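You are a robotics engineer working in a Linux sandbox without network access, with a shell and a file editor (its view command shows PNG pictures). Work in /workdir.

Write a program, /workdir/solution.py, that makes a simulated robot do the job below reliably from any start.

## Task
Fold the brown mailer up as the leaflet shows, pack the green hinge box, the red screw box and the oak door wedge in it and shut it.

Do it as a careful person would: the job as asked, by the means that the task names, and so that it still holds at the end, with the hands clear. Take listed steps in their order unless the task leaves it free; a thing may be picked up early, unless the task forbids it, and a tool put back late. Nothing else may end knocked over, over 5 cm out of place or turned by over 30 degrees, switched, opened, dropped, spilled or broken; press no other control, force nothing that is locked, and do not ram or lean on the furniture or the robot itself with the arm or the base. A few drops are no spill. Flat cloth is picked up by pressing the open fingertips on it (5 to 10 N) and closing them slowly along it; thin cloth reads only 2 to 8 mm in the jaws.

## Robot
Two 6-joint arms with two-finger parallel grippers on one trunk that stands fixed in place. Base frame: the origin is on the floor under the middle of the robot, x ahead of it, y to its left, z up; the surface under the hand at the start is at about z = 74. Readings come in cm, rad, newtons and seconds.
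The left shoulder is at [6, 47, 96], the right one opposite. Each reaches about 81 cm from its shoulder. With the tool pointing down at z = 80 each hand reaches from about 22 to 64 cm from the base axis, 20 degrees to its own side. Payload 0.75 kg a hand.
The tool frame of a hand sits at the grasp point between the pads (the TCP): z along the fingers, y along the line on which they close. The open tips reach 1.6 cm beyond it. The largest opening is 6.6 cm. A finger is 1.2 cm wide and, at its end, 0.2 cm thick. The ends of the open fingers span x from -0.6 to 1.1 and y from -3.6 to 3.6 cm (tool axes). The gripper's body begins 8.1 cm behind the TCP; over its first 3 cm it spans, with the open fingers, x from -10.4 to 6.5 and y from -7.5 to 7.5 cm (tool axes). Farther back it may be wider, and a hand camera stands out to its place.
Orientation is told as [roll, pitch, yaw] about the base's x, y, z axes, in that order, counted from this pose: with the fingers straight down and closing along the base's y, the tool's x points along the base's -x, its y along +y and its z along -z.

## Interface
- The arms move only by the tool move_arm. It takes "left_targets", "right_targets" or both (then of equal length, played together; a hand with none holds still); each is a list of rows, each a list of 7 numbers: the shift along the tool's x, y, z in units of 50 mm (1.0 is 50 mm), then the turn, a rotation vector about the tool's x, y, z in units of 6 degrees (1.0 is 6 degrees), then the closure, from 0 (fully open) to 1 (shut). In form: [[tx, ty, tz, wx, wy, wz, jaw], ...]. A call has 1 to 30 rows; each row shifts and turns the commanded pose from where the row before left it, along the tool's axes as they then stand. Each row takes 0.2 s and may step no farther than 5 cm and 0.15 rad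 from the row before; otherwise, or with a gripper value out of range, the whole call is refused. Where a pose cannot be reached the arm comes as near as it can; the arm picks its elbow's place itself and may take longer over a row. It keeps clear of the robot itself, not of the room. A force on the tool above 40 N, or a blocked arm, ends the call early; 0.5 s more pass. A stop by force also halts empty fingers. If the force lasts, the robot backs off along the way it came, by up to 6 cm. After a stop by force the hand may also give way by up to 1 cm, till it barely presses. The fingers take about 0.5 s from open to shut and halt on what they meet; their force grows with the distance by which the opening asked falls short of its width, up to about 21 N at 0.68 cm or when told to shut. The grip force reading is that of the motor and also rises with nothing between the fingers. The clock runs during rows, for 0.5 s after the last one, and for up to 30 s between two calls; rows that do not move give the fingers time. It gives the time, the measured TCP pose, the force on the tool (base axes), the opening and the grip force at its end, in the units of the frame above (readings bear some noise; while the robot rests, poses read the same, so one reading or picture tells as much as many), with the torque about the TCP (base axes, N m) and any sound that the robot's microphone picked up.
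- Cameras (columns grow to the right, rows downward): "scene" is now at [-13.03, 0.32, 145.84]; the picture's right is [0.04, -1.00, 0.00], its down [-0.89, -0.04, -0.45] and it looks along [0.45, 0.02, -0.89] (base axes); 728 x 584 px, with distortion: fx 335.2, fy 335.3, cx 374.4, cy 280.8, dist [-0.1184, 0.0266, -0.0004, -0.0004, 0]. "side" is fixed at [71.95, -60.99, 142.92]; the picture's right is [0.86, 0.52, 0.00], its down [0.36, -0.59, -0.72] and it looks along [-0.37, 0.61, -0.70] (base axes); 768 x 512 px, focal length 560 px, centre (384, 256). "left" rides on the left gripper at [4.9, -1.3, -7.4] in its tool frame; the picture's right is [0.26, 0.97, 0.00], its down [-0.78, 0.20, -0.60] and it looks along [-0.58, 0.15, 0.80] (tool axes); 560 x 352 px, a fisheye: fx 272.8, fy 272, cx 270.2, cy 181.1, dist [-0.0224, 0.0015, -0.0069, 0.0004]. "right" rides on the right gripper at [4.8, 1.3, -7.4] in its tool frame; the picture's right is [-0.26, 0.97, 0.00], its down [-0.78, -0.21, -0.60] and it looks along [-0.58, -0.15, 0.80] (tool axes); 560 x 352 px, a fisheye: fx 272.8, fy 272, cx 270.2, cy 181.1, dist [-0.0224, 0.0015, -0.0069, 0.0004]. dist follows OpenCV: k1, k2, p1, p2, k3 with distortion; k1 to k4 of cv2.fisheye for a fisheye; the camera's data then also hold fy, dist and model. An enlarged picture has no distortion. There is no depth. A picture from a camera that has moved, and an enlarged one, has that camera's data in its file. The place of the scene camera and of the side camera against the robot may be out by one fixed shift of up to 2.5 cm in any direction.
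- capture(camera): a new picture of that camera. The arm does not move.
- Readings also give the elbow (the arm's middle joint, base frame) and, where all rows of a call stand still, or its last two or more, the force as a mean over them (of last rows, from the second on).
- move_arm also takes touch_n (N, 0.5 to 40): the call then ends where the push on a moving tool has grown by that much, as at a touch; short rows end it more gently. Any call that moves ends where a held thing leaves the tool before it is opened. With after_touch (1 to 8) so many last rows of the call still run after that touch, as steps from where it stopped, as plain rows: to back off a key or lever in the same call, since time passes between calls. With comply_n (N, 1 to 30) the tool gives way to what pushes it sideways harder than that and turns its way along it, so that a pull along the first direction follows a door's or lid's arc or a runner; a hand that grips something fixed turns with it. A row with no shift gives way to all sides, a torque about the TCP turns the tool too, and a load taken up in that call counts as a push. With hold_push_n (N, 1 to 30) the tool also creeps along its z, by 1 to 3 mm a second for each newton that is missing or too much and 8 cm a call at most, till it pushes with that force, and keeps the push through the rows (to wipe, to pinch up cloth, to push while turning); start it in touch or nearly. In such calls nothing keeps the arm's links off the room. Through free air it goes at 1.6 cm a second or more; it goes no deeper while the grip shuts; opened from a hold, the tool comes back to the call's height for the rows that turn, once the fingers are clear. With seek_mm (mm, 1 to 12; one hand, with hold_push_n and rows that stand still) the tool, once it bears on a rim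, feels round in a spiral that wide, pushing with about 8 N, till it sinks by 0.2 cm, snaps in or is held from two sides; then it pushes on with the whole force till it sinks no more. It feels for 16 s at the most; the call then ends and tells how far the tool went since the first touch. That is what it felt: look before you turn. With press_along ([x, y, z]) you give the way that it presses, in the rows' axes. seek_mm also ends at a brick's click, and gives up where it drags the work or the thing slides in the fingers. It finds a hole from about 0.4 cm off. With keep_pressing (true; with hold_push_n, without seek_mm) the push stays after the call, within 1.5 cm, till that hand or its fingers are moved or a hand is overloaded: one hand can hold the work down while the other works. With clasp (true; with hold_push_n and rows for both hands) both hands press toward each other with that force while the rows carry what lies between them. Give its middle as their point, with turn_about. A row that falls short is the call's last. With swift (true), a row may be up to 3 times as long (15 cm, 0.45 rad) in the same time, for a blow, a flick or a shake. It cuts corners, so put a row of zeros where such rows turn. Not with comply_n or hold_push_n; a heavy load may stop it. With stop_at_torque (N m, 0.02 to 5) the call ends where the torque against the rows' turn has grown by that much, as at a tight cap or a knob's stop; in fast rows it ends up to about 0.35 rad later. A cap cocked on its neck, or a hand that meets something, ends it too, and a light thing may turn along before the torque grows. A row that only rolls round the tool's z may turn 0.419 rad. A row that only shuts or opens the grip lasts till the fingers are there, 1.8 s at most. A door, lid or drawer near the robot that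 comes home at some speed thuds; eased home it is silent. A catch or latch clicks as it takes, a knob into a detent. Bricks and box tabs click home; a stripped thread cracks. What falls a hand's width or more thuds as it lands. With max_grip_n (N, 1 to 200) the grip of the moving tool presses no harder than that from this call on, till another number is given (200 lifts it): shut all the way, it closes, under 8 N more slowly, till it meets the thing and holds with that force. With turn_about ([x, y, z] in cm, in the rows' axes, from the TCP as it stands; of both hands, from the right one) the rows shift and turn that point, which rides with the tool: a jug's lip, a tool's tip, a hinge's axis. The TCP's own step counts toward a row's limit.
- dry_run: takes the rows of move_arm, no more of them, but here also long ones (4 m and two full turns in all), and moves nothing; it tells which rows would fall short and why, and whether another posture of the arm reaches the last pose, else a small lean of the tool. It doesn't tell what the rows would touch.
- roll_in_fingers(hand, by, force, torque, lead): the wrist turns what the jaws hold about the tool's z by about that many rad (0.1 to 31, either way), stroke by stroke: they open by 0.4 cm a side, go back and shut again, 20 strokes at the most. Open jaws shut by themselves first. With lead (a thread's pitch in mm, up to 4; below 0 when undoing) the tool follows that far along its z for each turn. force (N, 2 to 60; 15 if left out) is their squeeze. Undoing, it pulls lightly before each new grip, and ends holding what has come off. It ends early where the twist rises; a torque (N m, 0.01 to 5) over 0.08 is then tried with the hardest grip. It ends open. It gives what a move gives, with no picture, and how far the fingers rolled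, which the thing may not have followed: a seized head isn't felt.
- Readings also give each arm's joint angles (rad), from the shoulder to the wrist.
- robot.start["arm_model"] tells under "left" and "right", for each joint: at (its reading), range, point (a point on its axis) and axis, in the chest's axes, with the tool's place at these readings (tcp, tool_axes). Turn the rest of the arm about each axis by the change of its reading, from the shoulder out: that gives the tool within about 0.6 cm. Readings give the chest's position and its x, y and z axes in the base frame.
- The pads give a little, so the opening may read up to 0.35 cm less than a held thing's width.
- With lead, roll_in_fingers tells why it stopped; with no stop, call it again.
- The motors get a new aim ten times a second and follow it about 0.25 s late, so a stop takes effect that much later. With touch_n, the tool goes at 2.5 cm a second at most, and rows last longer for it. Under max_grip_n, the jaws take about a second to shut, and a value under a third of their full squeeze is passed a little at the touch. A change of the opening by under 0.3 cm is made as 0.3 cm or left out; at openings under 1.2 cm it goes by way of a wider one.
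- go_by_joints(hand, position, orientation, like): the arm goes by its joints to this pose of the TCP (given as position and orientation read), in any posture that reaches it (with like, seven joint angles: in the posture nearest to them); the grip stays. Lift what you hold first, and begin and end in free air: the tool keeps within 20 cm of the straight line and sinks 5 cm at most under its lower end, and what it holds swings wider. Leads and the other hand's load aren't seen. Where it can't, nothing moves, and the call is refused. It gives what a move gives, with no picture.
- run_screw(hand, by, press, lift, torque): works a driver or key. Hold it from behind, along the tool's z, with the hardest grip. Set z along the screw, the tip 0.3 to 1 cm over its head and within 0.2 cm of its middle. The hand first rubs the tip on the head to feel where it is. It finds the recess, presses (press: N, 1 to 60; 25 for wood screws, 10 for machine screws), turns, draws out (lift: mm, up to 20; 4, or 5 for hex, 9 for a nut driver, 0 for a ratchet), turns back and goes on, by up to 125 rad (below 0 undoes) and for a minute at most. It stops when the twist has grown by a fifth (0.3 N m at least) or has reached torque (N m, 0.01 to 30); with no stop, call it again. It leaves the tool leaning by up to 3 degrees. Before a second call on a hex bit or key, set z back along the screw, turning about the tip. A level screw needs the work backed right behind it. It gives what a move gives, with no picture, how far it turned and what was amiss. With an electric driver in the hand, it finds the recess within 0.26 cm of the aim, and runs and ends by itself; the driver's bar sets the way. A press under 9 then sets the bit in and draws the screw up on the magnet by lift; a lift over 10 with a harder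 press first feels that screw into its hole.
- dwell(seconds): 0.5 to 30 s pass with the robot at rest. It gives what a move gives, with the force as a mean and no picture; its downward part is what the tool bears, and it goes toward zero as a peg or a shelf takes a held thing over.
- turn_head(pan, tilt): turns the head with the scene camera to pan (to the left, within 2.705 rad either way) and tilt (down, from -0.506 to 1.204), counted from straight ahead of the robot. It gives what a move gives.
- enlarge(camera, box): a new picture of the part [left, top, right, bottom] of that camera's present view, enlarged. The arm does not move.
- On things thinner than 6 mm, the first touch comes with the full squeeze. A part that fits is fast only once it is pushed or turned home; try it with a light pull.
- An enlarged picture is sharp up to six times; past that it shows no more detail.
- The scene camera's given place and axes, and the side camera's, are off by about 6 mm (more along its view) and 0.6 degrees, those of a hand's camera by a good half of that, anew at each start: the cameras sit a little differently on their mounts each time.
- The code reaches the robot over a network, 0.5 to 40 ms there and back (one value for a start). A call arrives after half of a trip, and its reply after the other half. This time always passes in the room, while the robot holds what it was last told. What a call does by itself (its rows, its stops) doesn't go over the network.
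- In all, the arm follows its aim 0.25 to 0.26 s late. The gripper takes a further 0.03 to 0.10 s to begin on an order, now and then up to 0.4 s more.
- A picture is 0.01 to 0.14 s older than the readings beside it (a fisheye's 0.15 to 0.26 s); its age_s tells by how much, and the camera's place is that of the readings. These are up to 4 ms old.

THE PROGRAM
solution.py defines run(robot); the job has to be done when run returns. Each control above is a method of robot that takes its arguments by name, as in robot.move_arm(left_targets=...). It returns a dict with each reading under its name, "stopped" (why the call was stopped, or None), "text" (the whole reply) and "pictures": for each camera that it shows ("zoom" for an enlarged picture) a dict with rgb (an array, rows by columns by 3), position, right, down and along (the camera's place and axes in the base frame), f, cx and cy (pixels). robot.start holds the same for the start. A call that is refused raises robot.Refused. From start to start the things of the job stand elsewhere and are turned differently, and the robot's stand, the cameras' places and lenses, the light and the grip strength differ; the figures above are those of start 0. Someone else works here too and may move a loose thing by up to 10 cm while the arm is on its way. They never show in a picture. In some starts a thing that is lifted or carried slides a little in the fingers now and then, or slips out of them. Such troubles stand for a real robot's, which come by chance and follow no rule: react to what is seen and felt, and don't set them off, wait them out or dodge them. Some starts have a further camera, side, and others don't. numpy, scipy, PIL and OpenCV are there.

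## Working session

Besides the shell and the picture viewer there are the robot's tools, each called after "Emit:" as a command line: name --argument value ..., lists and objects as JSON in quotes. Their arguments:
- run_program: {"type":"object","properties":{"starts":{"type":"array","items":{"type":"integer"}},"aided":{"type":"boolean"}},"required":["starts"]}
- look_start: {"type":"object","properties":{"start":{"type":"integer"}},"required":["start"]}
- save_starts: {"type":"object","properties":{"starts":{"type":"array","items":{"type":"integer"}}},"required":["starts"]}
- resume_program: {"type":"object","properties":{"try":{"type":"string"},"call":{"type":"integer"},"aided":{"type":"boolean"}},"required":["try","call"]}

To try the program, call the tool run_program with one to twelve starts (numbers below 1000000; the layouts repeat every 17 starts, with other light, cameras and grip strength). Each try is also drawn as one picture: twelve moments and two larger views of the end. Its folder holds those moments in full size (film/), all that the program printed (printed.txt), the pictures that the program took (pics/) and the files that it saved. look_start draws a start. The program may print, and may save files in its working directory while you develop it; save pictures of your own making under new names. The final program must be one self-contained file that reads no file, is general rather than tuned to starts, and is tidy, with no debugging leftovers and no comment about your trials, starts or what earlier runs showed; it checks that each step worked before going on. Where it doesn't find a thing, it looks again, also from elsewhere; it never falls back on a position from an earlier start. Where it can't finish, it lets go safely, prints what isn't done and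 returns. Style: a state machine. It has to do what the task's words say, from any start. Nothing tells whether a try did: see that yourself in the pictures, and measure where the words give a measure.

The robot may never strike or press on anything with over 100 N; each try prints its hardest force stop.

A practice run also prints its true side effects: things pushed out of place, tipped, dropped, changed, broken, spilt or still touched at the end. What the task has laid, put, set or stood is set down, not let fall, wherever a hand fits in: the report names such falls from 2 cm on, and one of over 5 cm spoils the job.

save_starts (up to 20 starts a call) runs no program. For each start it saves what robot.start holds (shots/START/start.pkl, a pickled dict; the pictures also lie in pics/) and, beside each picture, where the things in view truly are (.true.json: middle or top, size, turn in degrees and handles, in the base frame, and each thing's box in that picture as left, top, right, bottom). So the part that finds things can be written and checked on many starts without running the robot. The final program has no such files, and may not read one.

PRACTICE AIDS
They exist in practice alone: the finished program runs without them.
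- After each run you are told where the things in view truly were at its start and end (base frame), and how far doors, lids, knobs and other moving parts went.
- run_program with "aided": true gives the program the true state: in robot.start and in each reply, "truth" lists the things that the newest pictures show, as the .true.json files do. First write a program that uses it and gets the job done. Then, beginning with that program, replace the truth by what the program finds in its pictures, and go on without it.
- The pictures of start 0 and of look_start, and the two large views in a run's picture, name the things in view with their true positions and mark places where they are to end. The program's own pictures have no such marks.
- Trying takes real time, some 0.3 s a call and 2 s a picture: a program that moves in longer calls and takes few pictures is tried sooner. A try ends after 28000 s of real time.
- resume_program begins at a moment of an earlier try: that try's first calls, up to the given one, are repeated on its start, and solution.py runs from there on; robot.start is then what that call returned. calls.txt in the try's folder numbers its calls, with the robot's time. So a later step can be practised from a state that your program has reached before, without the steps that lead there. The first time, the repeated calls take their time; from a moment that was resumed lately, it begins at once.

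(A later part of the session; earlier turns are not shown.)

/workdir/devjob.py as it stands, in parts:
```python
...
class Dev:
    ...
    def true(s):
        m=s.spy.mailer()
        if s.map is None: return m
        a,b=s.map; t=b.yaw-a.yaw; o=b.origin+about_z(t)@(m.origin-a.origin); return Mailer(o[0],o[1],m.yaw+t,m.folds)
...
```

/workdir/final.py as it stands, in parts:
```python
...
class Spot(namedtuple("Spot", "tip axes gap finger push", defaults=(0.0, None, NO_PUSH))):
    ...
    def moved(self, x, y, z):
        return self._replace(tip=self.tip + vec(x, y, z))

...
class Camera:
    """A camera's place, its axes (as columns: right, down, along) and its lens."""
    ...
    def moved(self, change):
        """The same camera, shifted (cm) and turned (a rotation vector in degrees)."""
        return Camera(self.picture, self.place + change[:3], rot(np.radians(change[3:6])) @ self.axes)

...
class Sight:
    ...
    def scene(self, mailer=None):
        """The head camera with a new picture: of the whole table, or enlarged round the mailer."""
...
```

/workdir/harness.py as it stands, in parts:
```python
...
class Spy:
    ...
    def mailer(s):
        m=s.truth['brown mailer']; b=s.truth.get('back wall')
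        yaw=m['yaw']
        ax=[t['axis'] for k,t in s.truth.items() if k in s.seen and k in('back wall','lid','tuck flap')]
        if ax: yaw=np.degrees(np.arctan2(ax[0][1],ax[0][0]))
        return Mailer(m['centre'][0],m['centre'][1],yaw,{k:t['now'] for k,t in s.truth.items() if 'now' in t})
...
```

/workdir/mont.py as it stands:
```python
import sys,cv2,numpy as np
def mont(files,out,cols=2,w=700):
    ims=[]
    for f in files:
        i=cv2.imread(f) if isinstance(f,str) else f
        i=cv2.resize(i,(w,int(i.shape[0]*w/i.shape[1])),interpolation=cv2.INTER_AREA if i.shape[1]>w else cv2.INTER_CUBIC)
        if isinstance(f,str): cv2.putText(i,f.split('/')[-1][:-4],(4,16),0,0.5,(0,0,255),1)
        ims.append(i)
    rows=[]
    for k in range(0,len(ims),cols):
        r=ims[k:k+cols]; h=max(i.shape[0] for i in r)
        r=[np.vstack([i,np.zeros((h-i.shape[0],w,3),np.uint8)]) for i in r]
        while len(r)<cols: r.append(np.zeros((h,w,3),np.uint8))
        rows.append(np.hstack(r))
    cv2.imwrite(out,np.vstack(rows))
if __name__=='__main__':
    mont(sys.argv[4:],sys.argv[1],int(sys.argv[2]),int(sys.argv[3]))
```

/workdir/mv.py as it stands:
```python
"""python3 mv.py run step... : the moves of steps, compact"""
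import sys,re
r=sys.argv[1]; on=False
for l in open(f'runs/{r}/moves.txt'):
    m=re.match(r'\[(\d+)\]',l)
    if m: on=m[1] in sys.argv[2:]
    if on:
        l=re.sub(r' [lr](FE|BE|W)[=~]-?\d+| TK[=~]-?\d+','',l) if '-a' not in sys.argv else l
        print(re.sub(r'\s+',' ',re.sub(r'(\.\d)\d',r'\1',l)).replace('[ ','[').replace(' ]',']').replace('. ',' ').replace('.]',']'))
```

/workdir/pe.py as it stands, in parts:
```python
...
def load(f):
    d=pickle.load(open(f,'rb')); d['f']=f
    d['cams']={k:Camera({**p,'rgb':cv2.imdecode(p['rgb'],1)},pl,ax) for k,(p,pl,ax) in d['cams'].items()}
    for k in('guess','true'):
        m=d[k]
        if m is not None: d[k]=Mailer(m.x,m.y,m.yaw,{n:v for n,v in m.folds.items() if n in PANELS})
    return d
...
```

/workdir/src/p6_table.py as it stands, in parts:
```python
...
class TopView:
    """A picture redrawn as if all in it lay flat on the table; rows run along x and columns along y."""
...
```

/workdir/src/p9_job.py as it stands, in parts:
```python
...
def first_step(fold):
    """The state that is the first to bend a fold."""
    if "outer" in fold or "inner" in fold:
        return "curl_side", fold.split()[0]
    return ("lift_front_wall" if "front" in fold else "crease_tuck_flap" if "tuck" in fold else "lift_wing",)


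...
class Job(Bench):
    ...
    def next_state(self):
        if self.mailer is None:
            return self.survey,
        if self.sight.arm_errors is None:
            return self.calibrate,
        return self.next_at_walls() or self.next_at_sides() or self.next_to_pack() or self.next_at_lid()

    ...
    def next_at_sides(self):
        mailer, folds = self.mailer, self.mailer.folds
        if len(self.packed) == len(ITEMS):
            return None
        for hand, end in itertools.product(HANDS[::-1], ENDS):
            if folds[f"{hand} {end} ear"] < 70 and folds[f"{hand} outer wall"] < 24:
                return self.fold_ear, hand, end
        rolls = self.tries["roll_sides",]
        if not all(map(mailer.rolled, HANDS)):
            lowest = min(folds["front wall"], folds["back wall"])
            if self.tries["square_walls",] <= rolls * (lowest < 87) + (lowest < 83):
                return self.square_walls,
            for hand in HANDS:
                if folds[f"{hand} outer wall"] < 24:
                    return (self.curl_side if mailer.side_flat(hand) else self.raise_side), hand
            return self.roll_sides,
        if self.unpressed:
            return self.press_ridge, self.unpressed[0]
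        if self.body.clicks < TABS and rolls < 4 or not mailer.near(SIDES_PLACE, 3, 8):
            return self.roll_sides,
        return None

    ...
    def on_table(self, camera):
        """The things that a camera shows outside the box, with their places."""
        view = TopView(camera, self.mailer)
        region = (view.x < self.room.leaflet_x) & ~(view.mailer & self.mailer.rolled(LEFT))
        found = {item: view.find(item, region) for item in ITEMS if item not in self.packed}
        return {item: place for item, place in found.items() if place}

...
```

```bash
cd /workdir && ls runs/083_start25/pics | grep -E "^(47|48|49|50)[0-9]_scene.png"; cat runs/083_start25/pics/472_scene.json | head -c 600; python3 mont.py v/a.png 2 728 runs/083_start25/pics/472_scene.png runs/083_start25/pics/500_scene.png
```

```text
498_scene.pngcat: runs/083_start25/pics/472_scene.json: No such file or directory
[ WARN:0@0.011] global loadsave.cpp:275 findDecoder imread_('runs/083_start25/pics/472_scene.png'): can't open/read file: check file path/integrity
Traceback (most recent call last):
  File "/workdir/mont.py", line 17, in <module>
    mont(sys.argv[4:],sys.argv[1],int(sys.argv[2]),int(sys.argv[3]))
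    ~~~~^^^^^^^^^^^^^^^^^^^^^^^^^^^^^^^^^^^^^^^^^^^^^^^^^^^^^^^^^^^^
  File "/workdir/mont.py", line 6, in mont
    i=cv2.resize(i,(w,int(i.shape[0]*w/i.shape[1])),interpolation=cv2.INTER_AREA if i.shape[1]>w else cv2.INTER_CUBIC)
                          ^^^^^^^
AttributeError: 'NoneType' object has no attribute 'shape'
```

View /workdir/v/a.png

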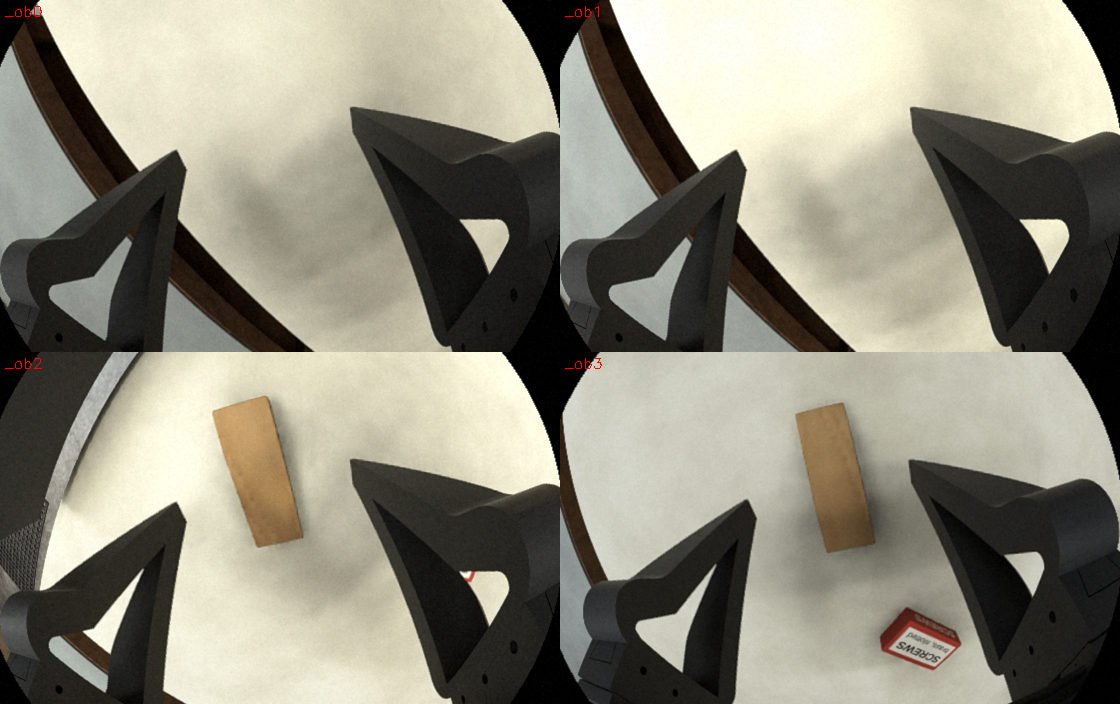

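```bash
cd /workdir && ls runs/083_start25/pics | grep -E "scene.png" | tr '\n' ' '; python3 mont.py v/b.png 2 728 runs/083_start25/pics/470_scene.png runs/083_start25/pics/498_scene.png 2>&1 | tail -1
```

```text
000_scene.png 004_scene.png 098_scene.png 102_scene.png 104_scene.png 112_scene.png 130_scene.png 498_scene.png 517_scene.png 524_scene.png 538_scene.png 552_scene.png 571_scene.png 578_scene.png 597_scene.png AttributeError: 'NoneType' object has no attribute 'shape'
```

View /workdir/runs/083_start25/pics/498_scene.png

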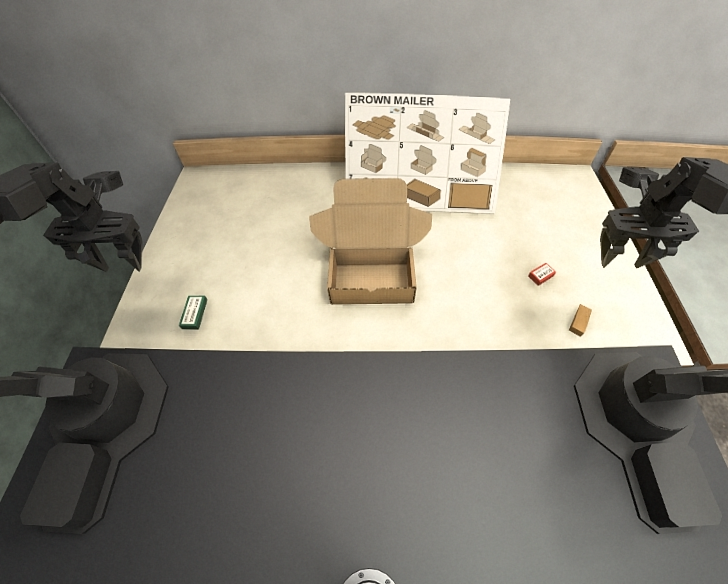

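```bash
cd /workdir && ls runs/083_start25/pics | wc -l; ls runs/083_start25/pics | grep png | tr '\n' ' ' | cut -c1-2500; ls runs/083_start25/ | grep -v -E "^(ck|obs)_"
```

```text
390
000_left.png 000_right.png 000_scene.png 000_side.png 004_scene.png 005_zoom.png 009_left.png 012_left.png 016_left.png 020_left.png 024_left.png 027_left.png 031_left.png 035_left.png 039_left.png 042_left.png 046_left.png 050_left.png 055_right.png 058_right.png 062_right.png 066_right.png 070_right.png 073_right.png 077_right.png 081_right.png 085_right.png 088_right.png 092_right.png 095_right.png 098_scene.png 099_zoom.png 100_zoom.png 102_scene.png 104_scene.png 107_left.png 108_right.png 109_zoom.png 112_scene.png 115_left.png 130_scene.png 133_left.png 134_right.png 135_zoom.png 139_zoom.png 148_left.png 149_right.png 150_zoom.png 153_left.png 154_right.png 155_zoom.png 159_zoom.png 168_left.png 169_right.png 170_zoom.png 172_zoom.png 177_zoom.png 186_left.png 187_right.png 188_zoom.png 192_zoom.png 196_zoom.png 212_left.png 213_right.png 214_zoom.png 216_zoom.png 225_left.png 226_right.png 227_zoom.png 229_zoom.png 233_zoom.png 245_left.png 246_right.png 247_zoom.png 249_zoom.png 253_zoom.png 262_left.png 263_right.png 264_zoom.png 267_zoom.png 271_zoom.png 280_left.png 281_right.png 282_zoom.png 284_zoom.png 294_left.png 295_right.png 296_zoom.png 298_zoom.png 302_zoom.png 311_left.png 312_right.png 313_zoom.png 315_zoom.png 319_zoom.png 328_left.png 329_right.png 330_zoom.png 332_zoom.png 337_zoom.png 346_left.png 347_right.png 348_zoom.png 350_zoom.png 354_zoom.png 363_left.png 364_right.png 365_zoom.png 367_zoom.png 371_zoom.png 384_left.png 385_right.png 386_zoom.png 388_zoom.png 393_zoom.png 401_left.png 402_right.png 403_zoom.png 405_zoom.png 409_zoom.png 418_left.png 419_right.png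 420_zoom.png 422_zoom.png 426_zoom.png 435_left.png 436_right.png 437_zoom.png 439_zoom.png 443_zoom.png 452_left.png 453_right.png 454_zoom.png 456_zoom.png 473_left.png 474_right.png 475_zoom.png 477_zoom.png 483_left.png 484_right.png 485_zoom.png 488_zoom.png 494_left.png 495_right.png 496_zoom.png 498_scene.png 501_left.png 509_zoom.png 517_scene.png 520_left.png 521_right.png 522_zoom.png 524_scene.png 527_right.png 534_left.png 535_right.png 536_zoom.png 538_scene.png 541_right.png 548_left.png 549_right.png 550_zoom.png 552_scene.png 555_right.png 563_zoom.png 571_scene.png 574_left.png 575_right.png 576_zoom.png 578_scene.png 581_right.png 589_zoom.png 597_scene.png 600_left.png 601_right.png 602_zoom.png 604_zoom.png 616_left.png 617_right.png 618_zoom.png 620_zoom.png 622_zoom.png 634_left.png 635_right.png 636_zoom.png 638_zoom.png 640_zoom.png 648_le
calls.txt
film
film.png
log.txt
moves.txt
out.txt
pics
printed.txt
solution.py
```

```bash
cd /workdir && export OMP_NUM_THREADS=1 && cat > t38.py <<'EOF'
from harness import *
import json,cv2
def pic(path):
    d=json.load(open(path+'.json')); d['rgb']=cv2.imread(path+'.png')[...,::-1].copy(); return d
if __name__=='__main__':
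    d=pickle.load(open('runs/083_start25/ck_25.pkl','rb')); job=d['job']
    for n in (524,538,552):
        p=pic(f'runs/083_start25/pics/{n}_scene'); 
        if n==524: print({k:v for k,v in p.items() if k!='rgb'})
        cam=Camera(p).moved(job.sight.head_error)
        print(n,{i.name:vec(pl.x,pl.y,pl.yaw) for i,pl in job.on_table(cam).items()})
        v=TopView(cam,job.mailer)
        img=np.zeros(v.x.shape+(3,),np.uint8); img[v.table]=90; img[v.masks['card']]=(0,160,255); img[v.masks['red']]=(0,0,255); img[v.masks['green']]=(0,255,0)
        cv2.imwrite(f'v/_t{n}.png',img[::-1,::-1])
EOF
python3 t38.py && python3 mont.py v/a.png 2 660 v/_t524.png v/_t552.png
```

```text
{'position': [-11.64, 0.0, 147.11], 'right': [0.0, -1.0, 0.0], 'down': [-0.814, 0.0, -0.5808], 'along': [0.5808, 0.0, -0.814], 'f': 367.5, 'cx': 374.4, 'cy': 280.8, 'fy': 367.6, 'dist': [-0.1184, 0.0266, -0.0004, -0.0004, 0], 'model': 'radial', 'age_s': 0.034}
524 {'oak door wedge': array([ 51.59, -63.96, 158.  ]), 'red screw box': array([ 41.48, -42.21, 296.  ])}
538 {'oak door wedge': array([ 51.33, -63.75, 162.  ]), 'red screw box': array([ 41.36, -42.19, 300.  ])}
552 {'oak door wedge': array([ 28.77, -48.43, 324.  ]), 'red screw box': array([ 41.4 , -42.19, 297.  ])}
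```

View /workdir/v/a.png

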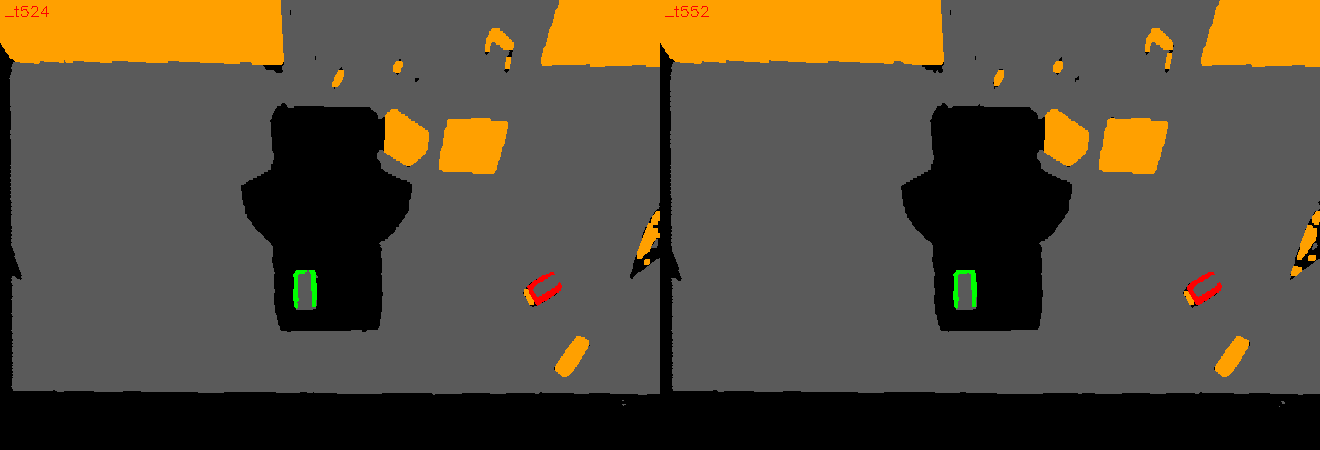

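```bash
cd /workdir && export OMP_NUM_THREADS=1 && python3 - <<'EOF'
import json,glob
for s in range(17):
    f=glob.glob(f'shots/{s}/pics/*scene.true.json') or glob.glob(f'shots/{s}/*scene*.true.json')
    t=json.load(open(f[0])); t=t if isinstance(t,list) else t.get('things',t)
    print(s,[(x['name'][:5],x['centre'][:2]) for x in t if x['name'] in('green hinge box','red screw box','oak door wedge','brown mailer')])
EOF
grep -n -B2 -A12 "pack oak" runs/083_start28/moves.txt | cut -c1-220 | head -40; grep -n "oak\|wedge" runs/083_start28/log.txt | cut -c1-80; cat runs/083_start28/printed.txt | tail -5
```

```text
0 [('brown', [31.9, -11.5]), ('green', [45.2, 24.6]), ('red s', [30.0, -34.5]), ('oak d', [49.8, -36.7])]
1 [('brown', [50.9, -0.6]), ('green', [43.8, 22.9]), ('red s', [30.9, -27.8]), ('oak d', [52.3, -35.0])]
2 [('brown', [33.5, -12.2]), ('green', [35.2, 24.6]), ('red s', [56.3, -50.2]), ('oak d', [28.8, -42.9])]
3 [('brown', [30.2, -7.9]), ('green', [38.0, 30.5]), ('red s', [24.0, -28.1]), ('oak d', [51.1, -32.6])]
4 [('brown', [35.0, -6.9]), ('green', [48.1, 24.5]), ('red s', [53.1, -33.1]), ('oak d', [51.8, -24.4])]
5 [('brown', [29.8, -7.0]), ('green', [30.5, 29.2]), ('red s', [37.9, -42.3]), ('oak d', [25.5, -35.6])]
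6 [('brown', [32.4, -5.9]), ('green', [24.9, 40.8]), ('red s', [28.6, -34.8]), ('oak d', [42.0, -30.8])]
7 [('brown', [33.9, 0.9]), ('green', [41.0, 29.5]), ('red s', [38.5, -29.4]), ('oak d', [39.0, -42.3])]
8 [('brown', [30.6, -17.4]), ('green', [29.1, 25.2]), ('red s', [41.7, -42.2]), ('oak d', [29.1, -48.5])]
9 [('brown', [30.3, -3.5]), ('green', [38.0, 28.5]), ('red s', [35.1, -29.3]), ('oak d', [29.4, -40.3])]
10 [('brown', [36.0, -6.6]), ('green', [25.1, 37.7]), ('red s', [39.1, -27.7]), ('oak d', [27.3, -39.4])]
11 [('brown', [33.0, -2.6]), ('green', [23.7, 29.1]), ('red s', [52.8, -38.0]), ('oak d', [38.0, -35.9])]
12 [('brown', [35.3, -6.4]), ('green', [37.1, 24.8]), ('red s', [24.1, -33.1]), ('oak d', [34.1, -36.4])]
13 [('brown', [41.3, 3.1]), ('green', [38.4, 38.8]), ('red s', [38.4, -31.0]), ('oak d', [54.3, -29.0])]
14 [('brown', [33.1, -19.5]), ('green', [30.4, 32.0]), ('red s', [51.7, -32.1]), ('oak d', [54.7, -42.8])]
15 [('brown', [35.2, 7.9]), ('green', [34.0, 33.8]), ('red s', [32.0, -36.4]), ('oak d', [46.5, -27.6])]
16 [('brown', [25.1, -4.5]), ('green', [40.8, 31.1]), ('red s', [24.1, -42.5]), ('oak d', [36.5, -33.3])]
168-    465 r[ 9.07 -1.78  8.74]<[ 8.85 -2.2   9.15] F[ 0.  0. -2.] w2.00 B=89 F=89 lI~92 lT=88 lW~2 lid=-22 rI=92 rT=88 |[38.7, -0.1, 74.1] -90 t0
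169-[25] pack green hinge box @470
170:[26] pack oak door wedge @496
171:[27] pack oak door wedge @520
172-[28] pack red screw box @546
173-[29] fold_wings @572
174-    575 l[11.41  6.16 12.99]<[11.23  6.08 13.63] F[-6.  7. -1.] w1.54 r[11.39  6.34 13.03]<[11.23  6.17 13.62] F[-5.  9. -1.] w1.54 B~89 F~89 lI=92 lT=88 lW=4 lid=-12 rI~92 rT=88 |[38.6, -0.1, 74.1] -90 t0
175-    576 l[11.47  6.06 12.97]<[11.23  6.08 13.63] F[-5.  6.  0.] w0.19 r[11.27  6.18 13.1 ]<[11.23  6.17 13.62] F[-4.  7. -0.] w0.19 B~89 F~89 lI=92 lT=88 lid=-6 rI~92 rT=88 |[38.6, -0.2, 74.1] -89 t0
176-    578 l[ 8.36 -0.81 10.73]<[ 8.33 -0.54 11.06] F[-1.  1.  1.] w0.19 r[ 8.4  -0.66 11.01]<[ 8.33 -0.54 11.06] F[-1.  2.  4.] w0.19 B~89 F~89 lI=92 lT=87 lW=90 lid=30 rI=92 rT=88 rW=92 |[39.0, 0.0, 74.3] -89 t2
177-    579 l[ 8.4  -1.74  7.52]<[ 8.38 -1.94  7.88] F[ 3. -0.  2.] w0.19 r[ 8.48 -1.78  7.76]<[ 8.38 -1.94  7.88] F[ 3. -1.  3.] w0.19 B~89 F~89 lI=92 lT=87 lW=89 lid~30 rI=92 rT=88 rW=90 |[36.1, -1.0, 74.2] -90 t0
178-    581 l[ 8.47 -1.39  8.79]<[ 8.48 -1.53  9.3 ] F[-6.  2. -6.] w0.19 r[ 8.62 -1.36  9.07]<[ 8.48 -1.53  9.3 ] F[-3.  0. -2.] w0.19 B~89 F~89 lI=92 lT=87 lW=88 lid~30 rI=92 rT=88 rW=88 |[35.9, -1.0, 74.2] -90 t0
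179-    582 l[ 8.49 -1.42  8.87]<[ 8.48 -1.53  9.3 ] F[-2.  1. -4.] w2.19 r[ 8.58 -1.33  9.17]<[ 8.48 -1.53  9.3 ] F[ 0. -1.  1.] w2.19 B~89 F~89 lI=92 lT=87 lW=88 lid~30 rI=92 rT=88 rW=88 |[35.9, -1.0, 74.1] -90 t0
180-    583 l[13.14 -6.49 13.8 ]<[13.11 -6.75 13.9 ] F[-4.  1. -3.] w2.19 r[13.31 -6.54 13.93]<[13.11 -6.75 13.9 ] F[-4.  0. -3.] w2.19 B~89 F~89 lI=92 lT=87 lW=88 lid~30 rI=92 rT=88 rW=88 |[35.9, -1.0, 74.1] -90 t0
181-[30] crease_tuck_flap @588
182-    591 r[9.35 2.38 6.71]<[8.85 2.4  6.7 ] F[-1.  3. 26.] w3.43 B=91 F=89 lI~92 lT=87 lW=88 lid=40 rI=92 rT=88 rW=89 |[35.9, -0.9, 74.1] -90 t0
183-    593 l[ 6.36 -3.7  16.99]<[ 6.4  -3.55 17.07] F[ 2. -2.  2.] w5.99 B=91 F~89 lI~92 lT=87 lW=88 lid=40 rI=92 rT=88 rW=88 |[35.9, -0.9, 74.1] -90 t0
6:  item oak door wedge [ 0.08 -0.01 -0.15]
7:[3] @112 set_aside oak door wedge t186: B=0 lid=0 F=-0 lO=-0 lI=-0 rO=-0 rI=-0
33:  item oak door wedge [ 0.18  0.02 -0.15]
36:[26] @496 pack oak door wedge t924: B=90 lid=-24 F=90 lO=90 lI=90 rO=90 rI=90
37:  item oak door wedge [ 0.1  -0.03  1.85]
38:[27] @520 pack oak door wedge t975: B=89 lid=-23 F=90 lO=90 lI=90 rO=90 rI=90
```

```bash
cd /workdir && export OMP_NUM_THREADS=1 && sed -n '496,522p' runs/083_start28/calls.txt | tr '\n' ';'; echo; ls runs/083_start28/pics | grep png | awk -F_ '$1>515 && $1<600' | tr '\n' ' '; python3 - <<'EOF'
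from harness import *
for k in (26,27,28):
    d=pickle.load(open(f'runs/083_start28/ck_{k}.pkl','rb')); print(k,d['truth']['oak door wedge'])
d=pickle.load(open(f'runs/083_start18/ck_33.pkl','rb')); print([ (n,d['truth'][n]['centre']) for n in ('oak door wedge','red screw box','green hinge box','brown mailer')])
EOF
```

```text
496 887.1 s enlarge;497 893.1 s move_arm;498 893.1 s capture;499 895.9 s move_arm;500 896.9 s dwell;501 896.9 s capture;502 897.9 s move_arm;503 899.0 s move_arm;504 900.6 s move_arm;505 901.6 s move_arm;506 902.9 s move_arm;507 903.6 s move_arm;508 910.2 s move_arm;509 911.5 s move_arm;510 911.5 s enlarge;511 913.5 s move_arm;512 914.7 s move_arm;513 916.0 s move_arm;514 917.1 s move_arm;515 918.4 s move_arm;516 922.9 s move_arm;517 924.0 s dwell;518 924.0 s capture;519 924.0 s capture;520 924.0 s enlarge;521 929.8 s move_arm;522 929.8 s capture;
519_left.png 520_right.png 521_zoom.png 524_scene.png 527_left.png 535_zoom.png 543_scene.png 546_left.png 547_right.png 548_zoom.png 550_scene.png 553_right.png 562_zoom.png 570_left.png 571_right.png 572_zoom.png 574_scene.png 577_right.png 585_zoom.png 593_scene.png 596_left.png 597_right.png 598_zoom.png 26 {'name': 'oak door wedge', 'centre': [38.7, -41.9, 74.9], 'size': [8.6, 3.0, 1.9], 'yaw': 0.0, 'tilt': 0, 'foot_top_z': [74.0, 75.9]}
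27 {'name': 'oak door wedge', 'centre': [31.5, -46.1, 74.9], 'size': [8.6, 3.0, 1.9], 'yaw': 42.0, 'tilt': 0, 'foot_top_z': [74.0, 75.9]}
28 {'name': 'oak door wedge', 'centre': [39.2, -5.3, 75.2], 'size': [8.6, 3.0, 1.9], 'yaw': 0.0, 'tilt': 0, 'foot_top_z': [74.3, 76.2]}
[('oak door wedge', [38.9, -5.6, 75.2]), ('red screw box', [38.8, -1.1, 75.2]), ('green hinge box', [39.2, 4.5, 75.2]), ('brown mailer', [38.8, -0.3, 74.1])]
```

```bash
cd /workdir && export OMP_NUM_THREADS=1 && python3 - <<'EOF'
from harness import *
import json,glob
for s in range(17):
    f=glob.glob(f'shots/{s}/pics/*scene.true.json') or glob.glob(f'shots/{s}/*scene*.true.json')
    t=json.load(open(f[0])); t=t if isinstance(t,list) else t.get('things',t)
    print(s,[{k:x[k] for k in ('name','centre','size','yaw','tilt') if k in x} for x in t if 'leaf' in x['name'] or 'sheet' in x['name'] or 'card' in x['name']][:2])
for r in sorted(glob.glob('runs/08[13]_start*')):
    fs=sorted(glob.glob(r+'/ck_*.pkl')); 
    for f in fs:
        d=pickle.load(open(f,'rb')); j=d['job']
        if j.first_place and j.next_state() and j.next_state()[0].__name__=='raise_lid': print(r,round(j.room.leaflet_x,1),j.first_place.x,vec(j.mailer.x,j.mailer.y,j.mailer.yaw),j.front_wall_place.x); break
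EOF
grep -A6 "raise_lid @164" runs/083_start33/moves.txt | cut -c1-200
```

```text
0 []
1 []
2 []
3 []
4 []
5 []
6 []
7 []
8 []
9 []
10 []
11 []
12 []
13 []
14 []
15 []
16 []
runs/081_start17 62.3 31.799999999999997 [ 32.14  -1.15 -93.22] 39.5
runs/081_start18 70.5 34.5 [ 34.74  -0.16 -88.47] 39.5
runs/081_start22 66.3 34.5 [ 33.52  -0.14 -86.59] 39.5
runs/081_start30 75.9 34.5 [ 35.44   0.06 -86.87] 39.5
runs/081_start32 68.5 34.5 [ 34.62   0.06 268.75] 39.5
runs/083_start18 70.5 34.5 [ 35.2   -0.38 -86.02] 39.5
runs/083_start20 62.1 31.599999999999994 [ 31.56  -0.85 -86.52] 39.5
runs/083_start24 67.1 34.5 [ 34.66  -0.34 -87.21] 39.5
runs/083_start25 63.7 33.2 [ 33.85  -0.25 -86.79] 39.5
runs/083_start26 65.5 34.5 [ 34.77  -0.02 -89.09] 39.5
runs/083_start28 64.9 34.400000000000006 [ 34.6   -0.01 -91.35] 39.5
runs/083_start31 63.5 33.0 [ 33.31  -1.08 -86.36] 39.5
runs/083_start33 59.5 31.5 [ 31.16  -0.38 -88.81] 39.5
[6] raise_lid @164
    168 r[-0.6  -2.88  1.09]<[-1.   -3.3   1.73] F[ 6. -1.  2.] w3.99 lW=14 |[30.7, -0.3, 74.2] -88 t0
    169 r[-0.75 -2.93  0.89]<[-1.   -3.3   0.28] F[ 6. -3. 13.] w3.94 lW=14 |[31.0, 0.1, 74.1] -89 t0
    170 r[-0.73 -2.92  0.91]<[-1.   -3.3   0.89] F[-2.  0. 17.] w3.94 lW=14 |[31.0, 0.1, 74.1] -89 t0
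[7] raise_lid @180
    184 r[-0.95 -2.66  1.45]<[-1.   -3.3   1.73] F[-0. -0.  2.] w4.06 lW=14 |[31.3, -1.7, 74.2] -87 t0
    185 r[-0.92 -2.55  0.91]<[-1.   -3.3   0.28] F[ 9. -4. 15.] w4.04 lW=14 |[31.3, -1.5, 74.1] -87 t0
```

```bash
cd /workdir && export OMP_NUM_THREADS=1 && python3 mv.py 083_start18 25 27 | cut -c1-230; python3 mv.py 083_start20 23 25 | cut -c1-230; python3 mv.py 083_start24 22 | cut -c1-230
```

```text
[25] roll_sides @485 
 489 l[7.8 0.3 3.1]<[8.7 0 2.5] F[-4 2 -1] w1.8 r[7.7 0.0 2.8]<[8.7 0 2.5] F[-4 3 0] w1.9 B~84 F=87 lI=76 lT=88 lid~-22 rI=78 rT=87 |[40.1, 0.8, 74.1] -89 t0 
 490 l[8.9 0.2 2.9]<[9.2 0 2.6] F[-7 3 -3] w1.8 r[8.8 -0.0 2.7]<[9.2 0 2.6] F[-5 3 -2] w1.6 B~84 F=87 lI=80 lT=86 lid~-22 rT=79 |[40.0, 0.8, 74.1] -89 t0 
 491 l[9.2 0.3 3.1]<[9.2 0 2.9] F[-5 4 -1] w1.2 B~84 F=87 lI=108 lT=70 lid~-22 rI=98 rT=74 |[39.9, 0.9, 74.2] -88 t0 
 492 r[9.0 0.0 2.8]<[9.2 0 2.7] F[-7 5 1] w1.2 B~84 F=87 lI=108 lT=68 lid~-22 rI=111 rT=66 |[39.8, 0.9, 74.2] -89 t0 
 493 l[9.1 0.3 3.3]<[9.2 0 2.9] F[-5 2 1] w1.2 r[9.0 0.0 2.8]<[9.2 0 2.7] F[-7 5 1] w1.2 B~84 F=87 lI=108 lT=68 lid~-22 rI=111 rT=66 |[39.8, 0.9, 74.2] -89 t0 
 494 l[10.2 -0.2 11.8]<[10.6 0 11.9] F[-3 4 -2] w5.0 B~84 F~87 lI=62 lO=52 lT=50 lid~-22 rI=100 rT=80 |[39.8, 1.2, 75.8] -90 t10 
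 495 r[10.2 -0.0 11.5]<[10.6 0 11.9] F[-3 4 -3] w5.0 B~84 F~87 lI=61 lO=50 lT=49 lid~-22 rI=99 rT=80 |[39.9, 0.7, 74.1] -91 t0 
[27] roll_sides @520 
 523 r[9.2 0.1 2.3]<[9.2 0 2.6] F[4 -3 3] w4.5 B=89 F=91 lI=61 lO=50 lT=49 lid~-22 rI=99 rT=80 |[39.9, 1.0, 74.1] -90 t0 
 524 r[9.1 0.2 2.2]<[9.2 0 2.6] F[-5 7 19] w0.9 B=89 F=91 lI=61 lO=50 lT=49 lid~-22 rI=100 rT=81 |[40.1, 0.7, 74.1] -91 t0 
 526 l[8.8 -0.5 1.8]<[8.7 0 2.5] F[-8 4 -2] w0.9 B~89 F=91 lI=110 lT=70 lid~-22 rI=100 rT=81 |[40.0, 0.7, 74.1] -91 t0 
 527 l[9.3 -0.5 2.4]<[9.2 0 2.6] F[-3 1 -4] w0.9 r[9.2 0.2 2.3]<[9.2 0 2.6] F[-6 4 -4] w0.9 B~89 F=91 lI=110 lT=70 lid~-22 rI=100 rT=81 |[40.3, 0.8, 74.6] -92 t1 
 528 l[9.3 -0.5 2.2]<[9.2 0 2.4] F[-1 -1 2] w0.9 r[9.0 0.2 2.2]<[9.2 0 2.3] F[-7 4 -3] w0.9 B~89 F=91 lI=109 lT=71 lid~-22 rI=100 rT=81 |[38.5, -0.2, 74.4] -91 t1 
 529 l[9.3 -0.5 2.4]<[9.2 0 2.4] F[4 -4 3] w0.9 B~89 F=91 lI=100 lT=80 lid~-22 rI=100 rT=81 |[38.7, -0.4, 74.5] -92 t2 
 530 l[9.3 -0.2 2.4]<[9.2 0 2.4] F[2 -1 0] w2.1 B~89 F=91 lI=100 lT=79 lid~-22 rI=100 rT=81 |[38.5, -0.4, 74.5] -91 t2 
 531 l[9.7 -0.2 1.9]<[9.2 0 2.4] F[-5 2 -4] w2.1 B~89 F=91 lI=100 lT=79 lid~-22 rI=100 rT=81 |[38.4, -0.4, 74.6] -91 t3 
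 532 l[10.9 -0.3 11.6]<[10.6 0 11.9] F[-3 3 -4] w4.9 B~89 F~91 lI=100 lT=79 lid~-22 rI=100 rT=81 |[38.4, -0.4, 74.7] -91 t3 
 533 r[9.1 0.3 2.4]<[9.2 0 2.3] F[6 -3 4] w0.9 B~89 F~91 lI=100 lT=79 lid~-22 rI=100 rT=81 |[38.8, -0.4, 74.3] -90 t1 
 534 r[9.3 0.2 2.3]<[9.2 0 2.3] F[1 -1 0] w2.1 B~89 F~91 lI=100 lT=79 lid~-22 rI=99 rT=80 |[38.8, -0.3, 74.1] -90 t0 
 535 r[9.2 -0.3 2.0]<[9.2 0 2.3] F[-5 4 -3] w2.1 B~89 F~91 lI=100 lT=79 lid~-22 rI=99 rT=80 |[38.8, -0.3, 74.1] -90 t0 
 536 r[10.5 -0.6 11.6]<[10.6 0 11.9] F[-2 5 -2] w4.9 B~89 F~91 lI=100 lT=79 lid~-22 rI=99 rT=80 |[38.8, -0.3, 74.1] -90 t0 
[23] roll_sides @444 
 448 l[8.8 0.4 2.7]<[8.7 0 2.5] F[-3 2 -2] w0.9 r[8.6 0.1 2.6]<[8.7 0 2.5] F[-5 4 -2] w0.9 B~82 F=84 lI=111 lT=69 lid~-22 rI=110 rT=70 |[40.0, 0.5, 74.2] -89 t0 
 449 l[9.3 0.4 2.7]<[9.2 0 2.6] F[-6 3 -2] w0.9 r[9.1 0.0 2.6]<[9.2 0 2.6] F[-6 3 -3] w0.9 B~82 F=84 lI=111 lT=69 lid~-22 rI=110 rT=70 |[39.9, 0.5, 74.2] -89 t0 
 450 l[9.2 0.4 2.7]<[9.2 0 2.7] F[-5 3 -2] w0.8 r[9.1 0.1 2.5]<[9.2 0 2.6] F[-7 5 -2] w0.8 B~82 F=84 lI=111 lT=69 lid~-22 rI=110 rT=70 |[38.7, 0.4, 74.2] -89 t0 
 451 l[9.2 0.4 3]<[9.2 0 2.7] F[5 -3 4] w0.9 B~82 F=84 lI=107 lT=73 lid~-22 rI=109 rT=71 |[38.8, 0.3, 74.3] -90 t1 
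 452 l[9.4 0.2 2.6]<[9.2 0 2.7] F[4 -2 2] w2.2 B~82 F=84 lI=106 lT=68 lid~-22 rI=107 rT=73 |[38.8, 0.3, 74.5] -90 t2 
 453 l[9.1 -0.0 2.5]<[9.2 0 2.7] F[-5 3 -4] w2.2 B~82 F=84 lI=104 lT=68 lid~-22 rI=106 rT=74 |[38.7, 0.4, 74.8] -90 t4 
 454 l[10.4 -0.2 11.8]<[10.6 0 11.9] F[-3 4 -4] w4.9 B~82 F~84 lI=64 lO=52 lT=43 lid~-22 rI=107 rT=73 |[38.7, 0.4, 74.8] -90 t4 
 455 r[9.2 0.1 2.5]<[9.2 0 2.6] F[4 -2 4] w0.9 B~82 F~84 lI=64 lO=51 lT=43 lid~-22 rI=104 rT=76 |[39.2, 0.1, 74.2] -89 t0 
 456 r[9.1 -0.2 2.3]<[9.2 0 2.6] F[4 -3 0] w2.2 B~82 F~84 lI=64 lO=51 lT=42 lid~-22 rI=104 rT=75 |[39.2, 0.1, 74.1] -89 t0 
 457 r[9.1 -0.4 2.1]<[9.2 0 2.6] F[-5 3 -4] w2.2 B~82 F~84 lI=64 lO=51 lT=42 lid~-22 rI=104 rT=75 |[39.2, 0.1, 74.1] -89 t0 
 458 r[10.3 -0.6 11.6]<[10.6 0 11.9] F[-2 4 -2] w4.9 B~82 F~84 lI=64 lO=51 lT=42 lid~-22 rI=104 rT=75 |[39.2, 0.1, 74.1] -89 t0 
[25] roll_sides @484 
 487 r[9.3 0.5 2.4]<[9.2 0 2.6] F[4 -4 3] w4.5 B=84 F=91 lI=63 lO=51 lT=42 lid~-22 rI=105 rT=74 |[39.2, 0.3, 74.1] -88 t0 
 488 r[9.1 0.5 2.3]<[9.2 0 2.6] F[-6 7 18] w0.8 B=84 F=91 lI=63 lO=50 lT=42 lid~-22 rI=104 rT=76 |[39.4, -0.1, 74.1] -89 t0 
 491 l[8.8 -0.6 1.4]<[8.7 0 2.5] F[-9 2 -0] w0.8 B~84 F=91 lI=110 lT=70 lid~-22 rI=101 rT=79 |[38.9, 0.0, 74.2] -89 t0 
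 492 l[9.2 -0.7 2.3]<[9.2 0 2.6] F[-5 2 -5] w0.9 r[9.1 0.5 2.8]<[9.2 0 2.6] F[-5 5 -2] w0.8 B~84 F=91 lI=111 lT=69 lid~-22 rI=106 rT=74 |[39.2, 0.1, 74.8] -90 t1 
 493 l[9.3 -0.6 1.9]<[9.2 0 2.3] F[-6 2 -3] w0.9 r[9.1 0.5 2.7]<[9.2 0 2.8] F[-7 6 -3] w0.9 B~84 F=91 lI=110 lT=70 lid~-22 rI=107 rT=73 |[38.3, 0.0, 74.6] -91 t1 
 494 l[9.2 -0.7 2.3]<[9.2 0 2.3] F[4 -4 4] w0.9 B~84 F=91 lI=107 lT=73 lid~-22 rI=106 rT=74 |[38.5, -0.1, 74.8] -92 t2 
 495 l[9.4 -0.1 2.1]<[9.2 0 2.3] F[5 -2 1] w2.2 B~84 F=91 lI=107 lT=72 lid~-22 rI=105 rT=75 |[38.1, 0.0, 75.0] -91 t3 
 496 l[9.6 0.2 2.0]<[9.2 0 2.3] F[-5 3 -2] w2.2 B=90 F~91 lI=107 lT=72 lid~-22 rI=106 rT=74 |[38.0, 0.0, 75.0] -90 t3 
 497 l[10.8 0.0 11.7]<[10.6 0 11.9] F[-3 4 -3] w4.9 B~90 F~91 lI=107 lT=72 lid~-22 rI=105 rT=75 |[37.9, 0.0, 75.1] -90 t3 
 498 r[9.0 0.5 2.8]<[9.2 0 2.8] F[5 -3 3] w0.9 B~90 F~91 lI=107 lT=72 lid~-22 rI=104 rT=77 |[38.3, 0.0, 74.5] -89 t2 
 499 r[9.0 0.4 2.7]<[9.2 0 2.8] F[6 -4 1] w2.2 B~90 F~91 lI=107 lT=72 lid~-22 rI=103 rT=76 |[38.3, 0.0, 74.1] -89 t0 
 500 r[8.9 0.0 2.6]<[9.2 0 2.8] F[-4 3 -4] w2.2 B~90 F~91 lI=107 lT=72 lid~-22 rI=103 rT=76 |[38.3, 0.0, 74.1] -89 t0 
 501 r[10.2 -0.1 11.7]<[10.6 0 11.9] F[-4 4 -2] w5.0 B~90 F~91 lI=107 lT=72 lid~-22 rI=103 rT=76 |[38.3, 0.0, 74.1] -89 t0 
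[22] press_ridge left @431 
 434 l[8.9 -1.7 6.6]<[8.8 -2.2 6.6] F[-2 -0 16] w2.0 B=89 F=89 lI=94 lT=86 lid=-22 rI=100 rT=80 |[39.6, 0.0, 74.1] -88 t0 
 435 l[9 -1.8 6.5]<[8.8 -2.2 6.6] F[-3 2 27] w2.0 B=89 F=89 lid=-22 rI=100 rT=80 |[39.6, 0.0, 74.2] -88 t0 
 436 l[8.9 -1.8 8.7]<[8.8 -2.2 9.1] F[0 1 -3] w2.0 B=89 F=89 lT=88 lid=-22 rI~100 rT=80 |[39.6, 0.0, 74.1] -88 t0 
```

```bash
cd /workdir && export OMP_NUM_THREADS=1 && for r in 083_start18 083_start20 083_start24 083_start25 083_start26 083_start28 083_start31 083_start33 081_start17 081_start22 081_start30 081_start32; do echo == $r; grep -E "square_walls|raise_side|curl_side|roll_sides" runs/$r/log.txt | sed -E 's/^\[([0-9]+)\] @[0-9]+ ([a-z_]+)[a-z ]* t[0-9]+: B=([0-9-]+) lid=([0-9-]+) F=([0-9-]+).*/\2 B\3 F\5/' | tr '\n' ';' | sed 's/square_walls/SQ/g;s/curl_side/c/g;s/raise_side/r/g;s/roll_sides/ROLL/g'; echo; grep -A1 "roll_sides" runs/$r/moves.txt | grep -v "roll_sides\|^--" | sed -E 's/.* (w[0-9.]+) r.* (w[0-9.]+) /\1 \2 /' | cut -c1-150; done
```

```text
== 083_start18
SQ B88 F87;c B87 F87;r B86 F87;c B86 F87;r B86 F87;ROLL B90 F87;SQ B91 F91;ROLL B92 F90;
w1.88 w1.93 B~84 F=87 lI=76 lT=88 lW~4 lid~-22 rI=78 rT=87 |[40.1, 0.8, 74.1] -89 t0
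    523 r[9.2  0.12 2.38]<[9.24 0.   2.6 ] F[ 4. -3.  3.] w4.51 B=89 F=91 lBE~87 lFE~88 lI=61 lO=50 lT=49 lW~3 lid~-22 rI=99 rT=80 |[39.9, 1.0, 74.1] 
== 083_start20
SQ B86 F85;c B85 F84;r B84 F85;c B84 F84;r B83 F85;ROLL B85 F84;SQ B86 F91;ROLL B91 F91;
w0.91 w0.91 B~82 F=84 lI=111 lT=69 lW~2 lid~-22 rI=110 rT=70 |[40.0, 0.5, 74.2] -89 t0
    487 r[9.3  0.52 2.48]<[9.24 0.   2.6 ] F[ 4. -4.  3.] w4.50 B=84 F=91 lBE~86 lI=63 lO=51 lT=42 lW~2 lid~-22 rI=105 rT=74 |[39.2, 0.3, 74.1] -88 t0
== 083_start24
SQ B87 F88;c B87 F88;r B86 F89;c B85 F88;r B85 F88;ROLL B88 F88;
w1.81 w1.73 B~84 F=88 lI=77 lT=88 lW~2 lid~-22 rI=84 rT=83 |[39.8, 0.3, 74.1] -86 t0
== 083_start25
SQ B86 F89;c B84 F89;r B84 F88;c B84 F89;r B84 F89;ROLL B89 F89;
w1.95 w1.98 B~84 F=89 lI=71 lT=92 lW~2 lid~-22 rI=70 rT=93 |[40.4, 0.7, 74.1] -89 t0
== 083_start26
SQ B87 F88;c B86 F88;r B86 F88;c B86 F88;r B86 F87;ROLL B90 F89;
w1.38 w1.53 B~84 F=87 lI=98 lT=74 lW~2 lid~-23 rI=92 rT=78 |[40.1, -0.2, 74.1] -89 t0
== 083_start28
SQ B81 F87;SQ B86 F87;c B84 F87;r B84 F86;c B83 F87;r B83 F87;ROLL B90 F90;
w1.38 w1.19 B~82 F=86 lI=97 lT=74 lW~2 lid~-22 rI=104 rT=71 |[39.9, 1.3, 74.1] -86 t0
== 083_start31
SQ B86 F88;c B85 F88;r B84 F88;c B84 F88;r B84 F88;ROLL B87 F88;
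w0.88 w0.88 B~83 F=87 lI=109 lT=71 lW~2 lid~-23 rI=109 rT=71 |[40.4, 1.7, 74.2] -88 t0
== 083_start33
SQ B87 F88;c B86 F88;r B86 F88;c B86 F88;r B85 F87;ROLL B90 F89;
w1.29 w1.33 B~84 F=87 lI=102 lT=72 lW~2 lid~-22 rI=100 rT=73 |[40.4, 0.7, 74.1] -87 t0
== 081_start17
SQ B85 F86;c B86 F85;r B85 F86;c B84 F86;r B84 F86;ROLL B91 F90;
w1.37 w1.34 B~82 F=85 lI=100 lT=73 lW~6 lid~-21 rI=100 rT=73 |[40.8, 1.1, 74.1] -90 t0
== 081_start22
SQ B86 F88;c B86 F88;r B85 F88;c B85 F88;r B84 F88;ROLL B88 F88;ROLL B91 F90;
w1.86 w1.77 B~84 F=87 lI=74 lW~2 lid~-22 rI=82 rT=84 |[39.8, 0.2, 74.1] -91 t0
    448 r[9.15 0.18 2.31]<[9.24 0.   2.6 ] F[ 5. -3.  2.] w4.51 B=87 F=88 lBE~87 lFE~88 lI=45 lO=50 lT=51 lW~2 lid~-22 rI=100 rT=80 |[39.8, 0.2, 74.1]
== 081_start30
SQ B83 F86;c B83 F86;SQ B84 F86;r B83 F86;c B83 F86;r B83 F86;ROLL B89 F89;
w1.60 w1.67 B~83 F=86 lT=79 lW~4 lid~-22 rI=87 rT=81 |[39.9, 0.5, 74.1] -90 t0
== 081_start32
SQ B86 F87;c B86 F87;r B85 F87;c B85 F87;r B85 F87;ROLL B89 F88;ROLL B90 F91;
w1.73 w1.77 B~83 F=87 lI=82 lT=85 lW~2 lid~-22 rI=83 rT=84 |[40.9, 0.7, 74.1] -90 t0
    475 r[9.34 0.39 2.52]<[9.24 0.   2.6 ] F[ 4. -3.  2.] w4.46 B=87 F=88 lBE~88 lI=61 lO=51 lT=47 lW~2 lid~-22 rI=100 rT=79 |[40.9, 0.7, 74.1] -90 t0
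```

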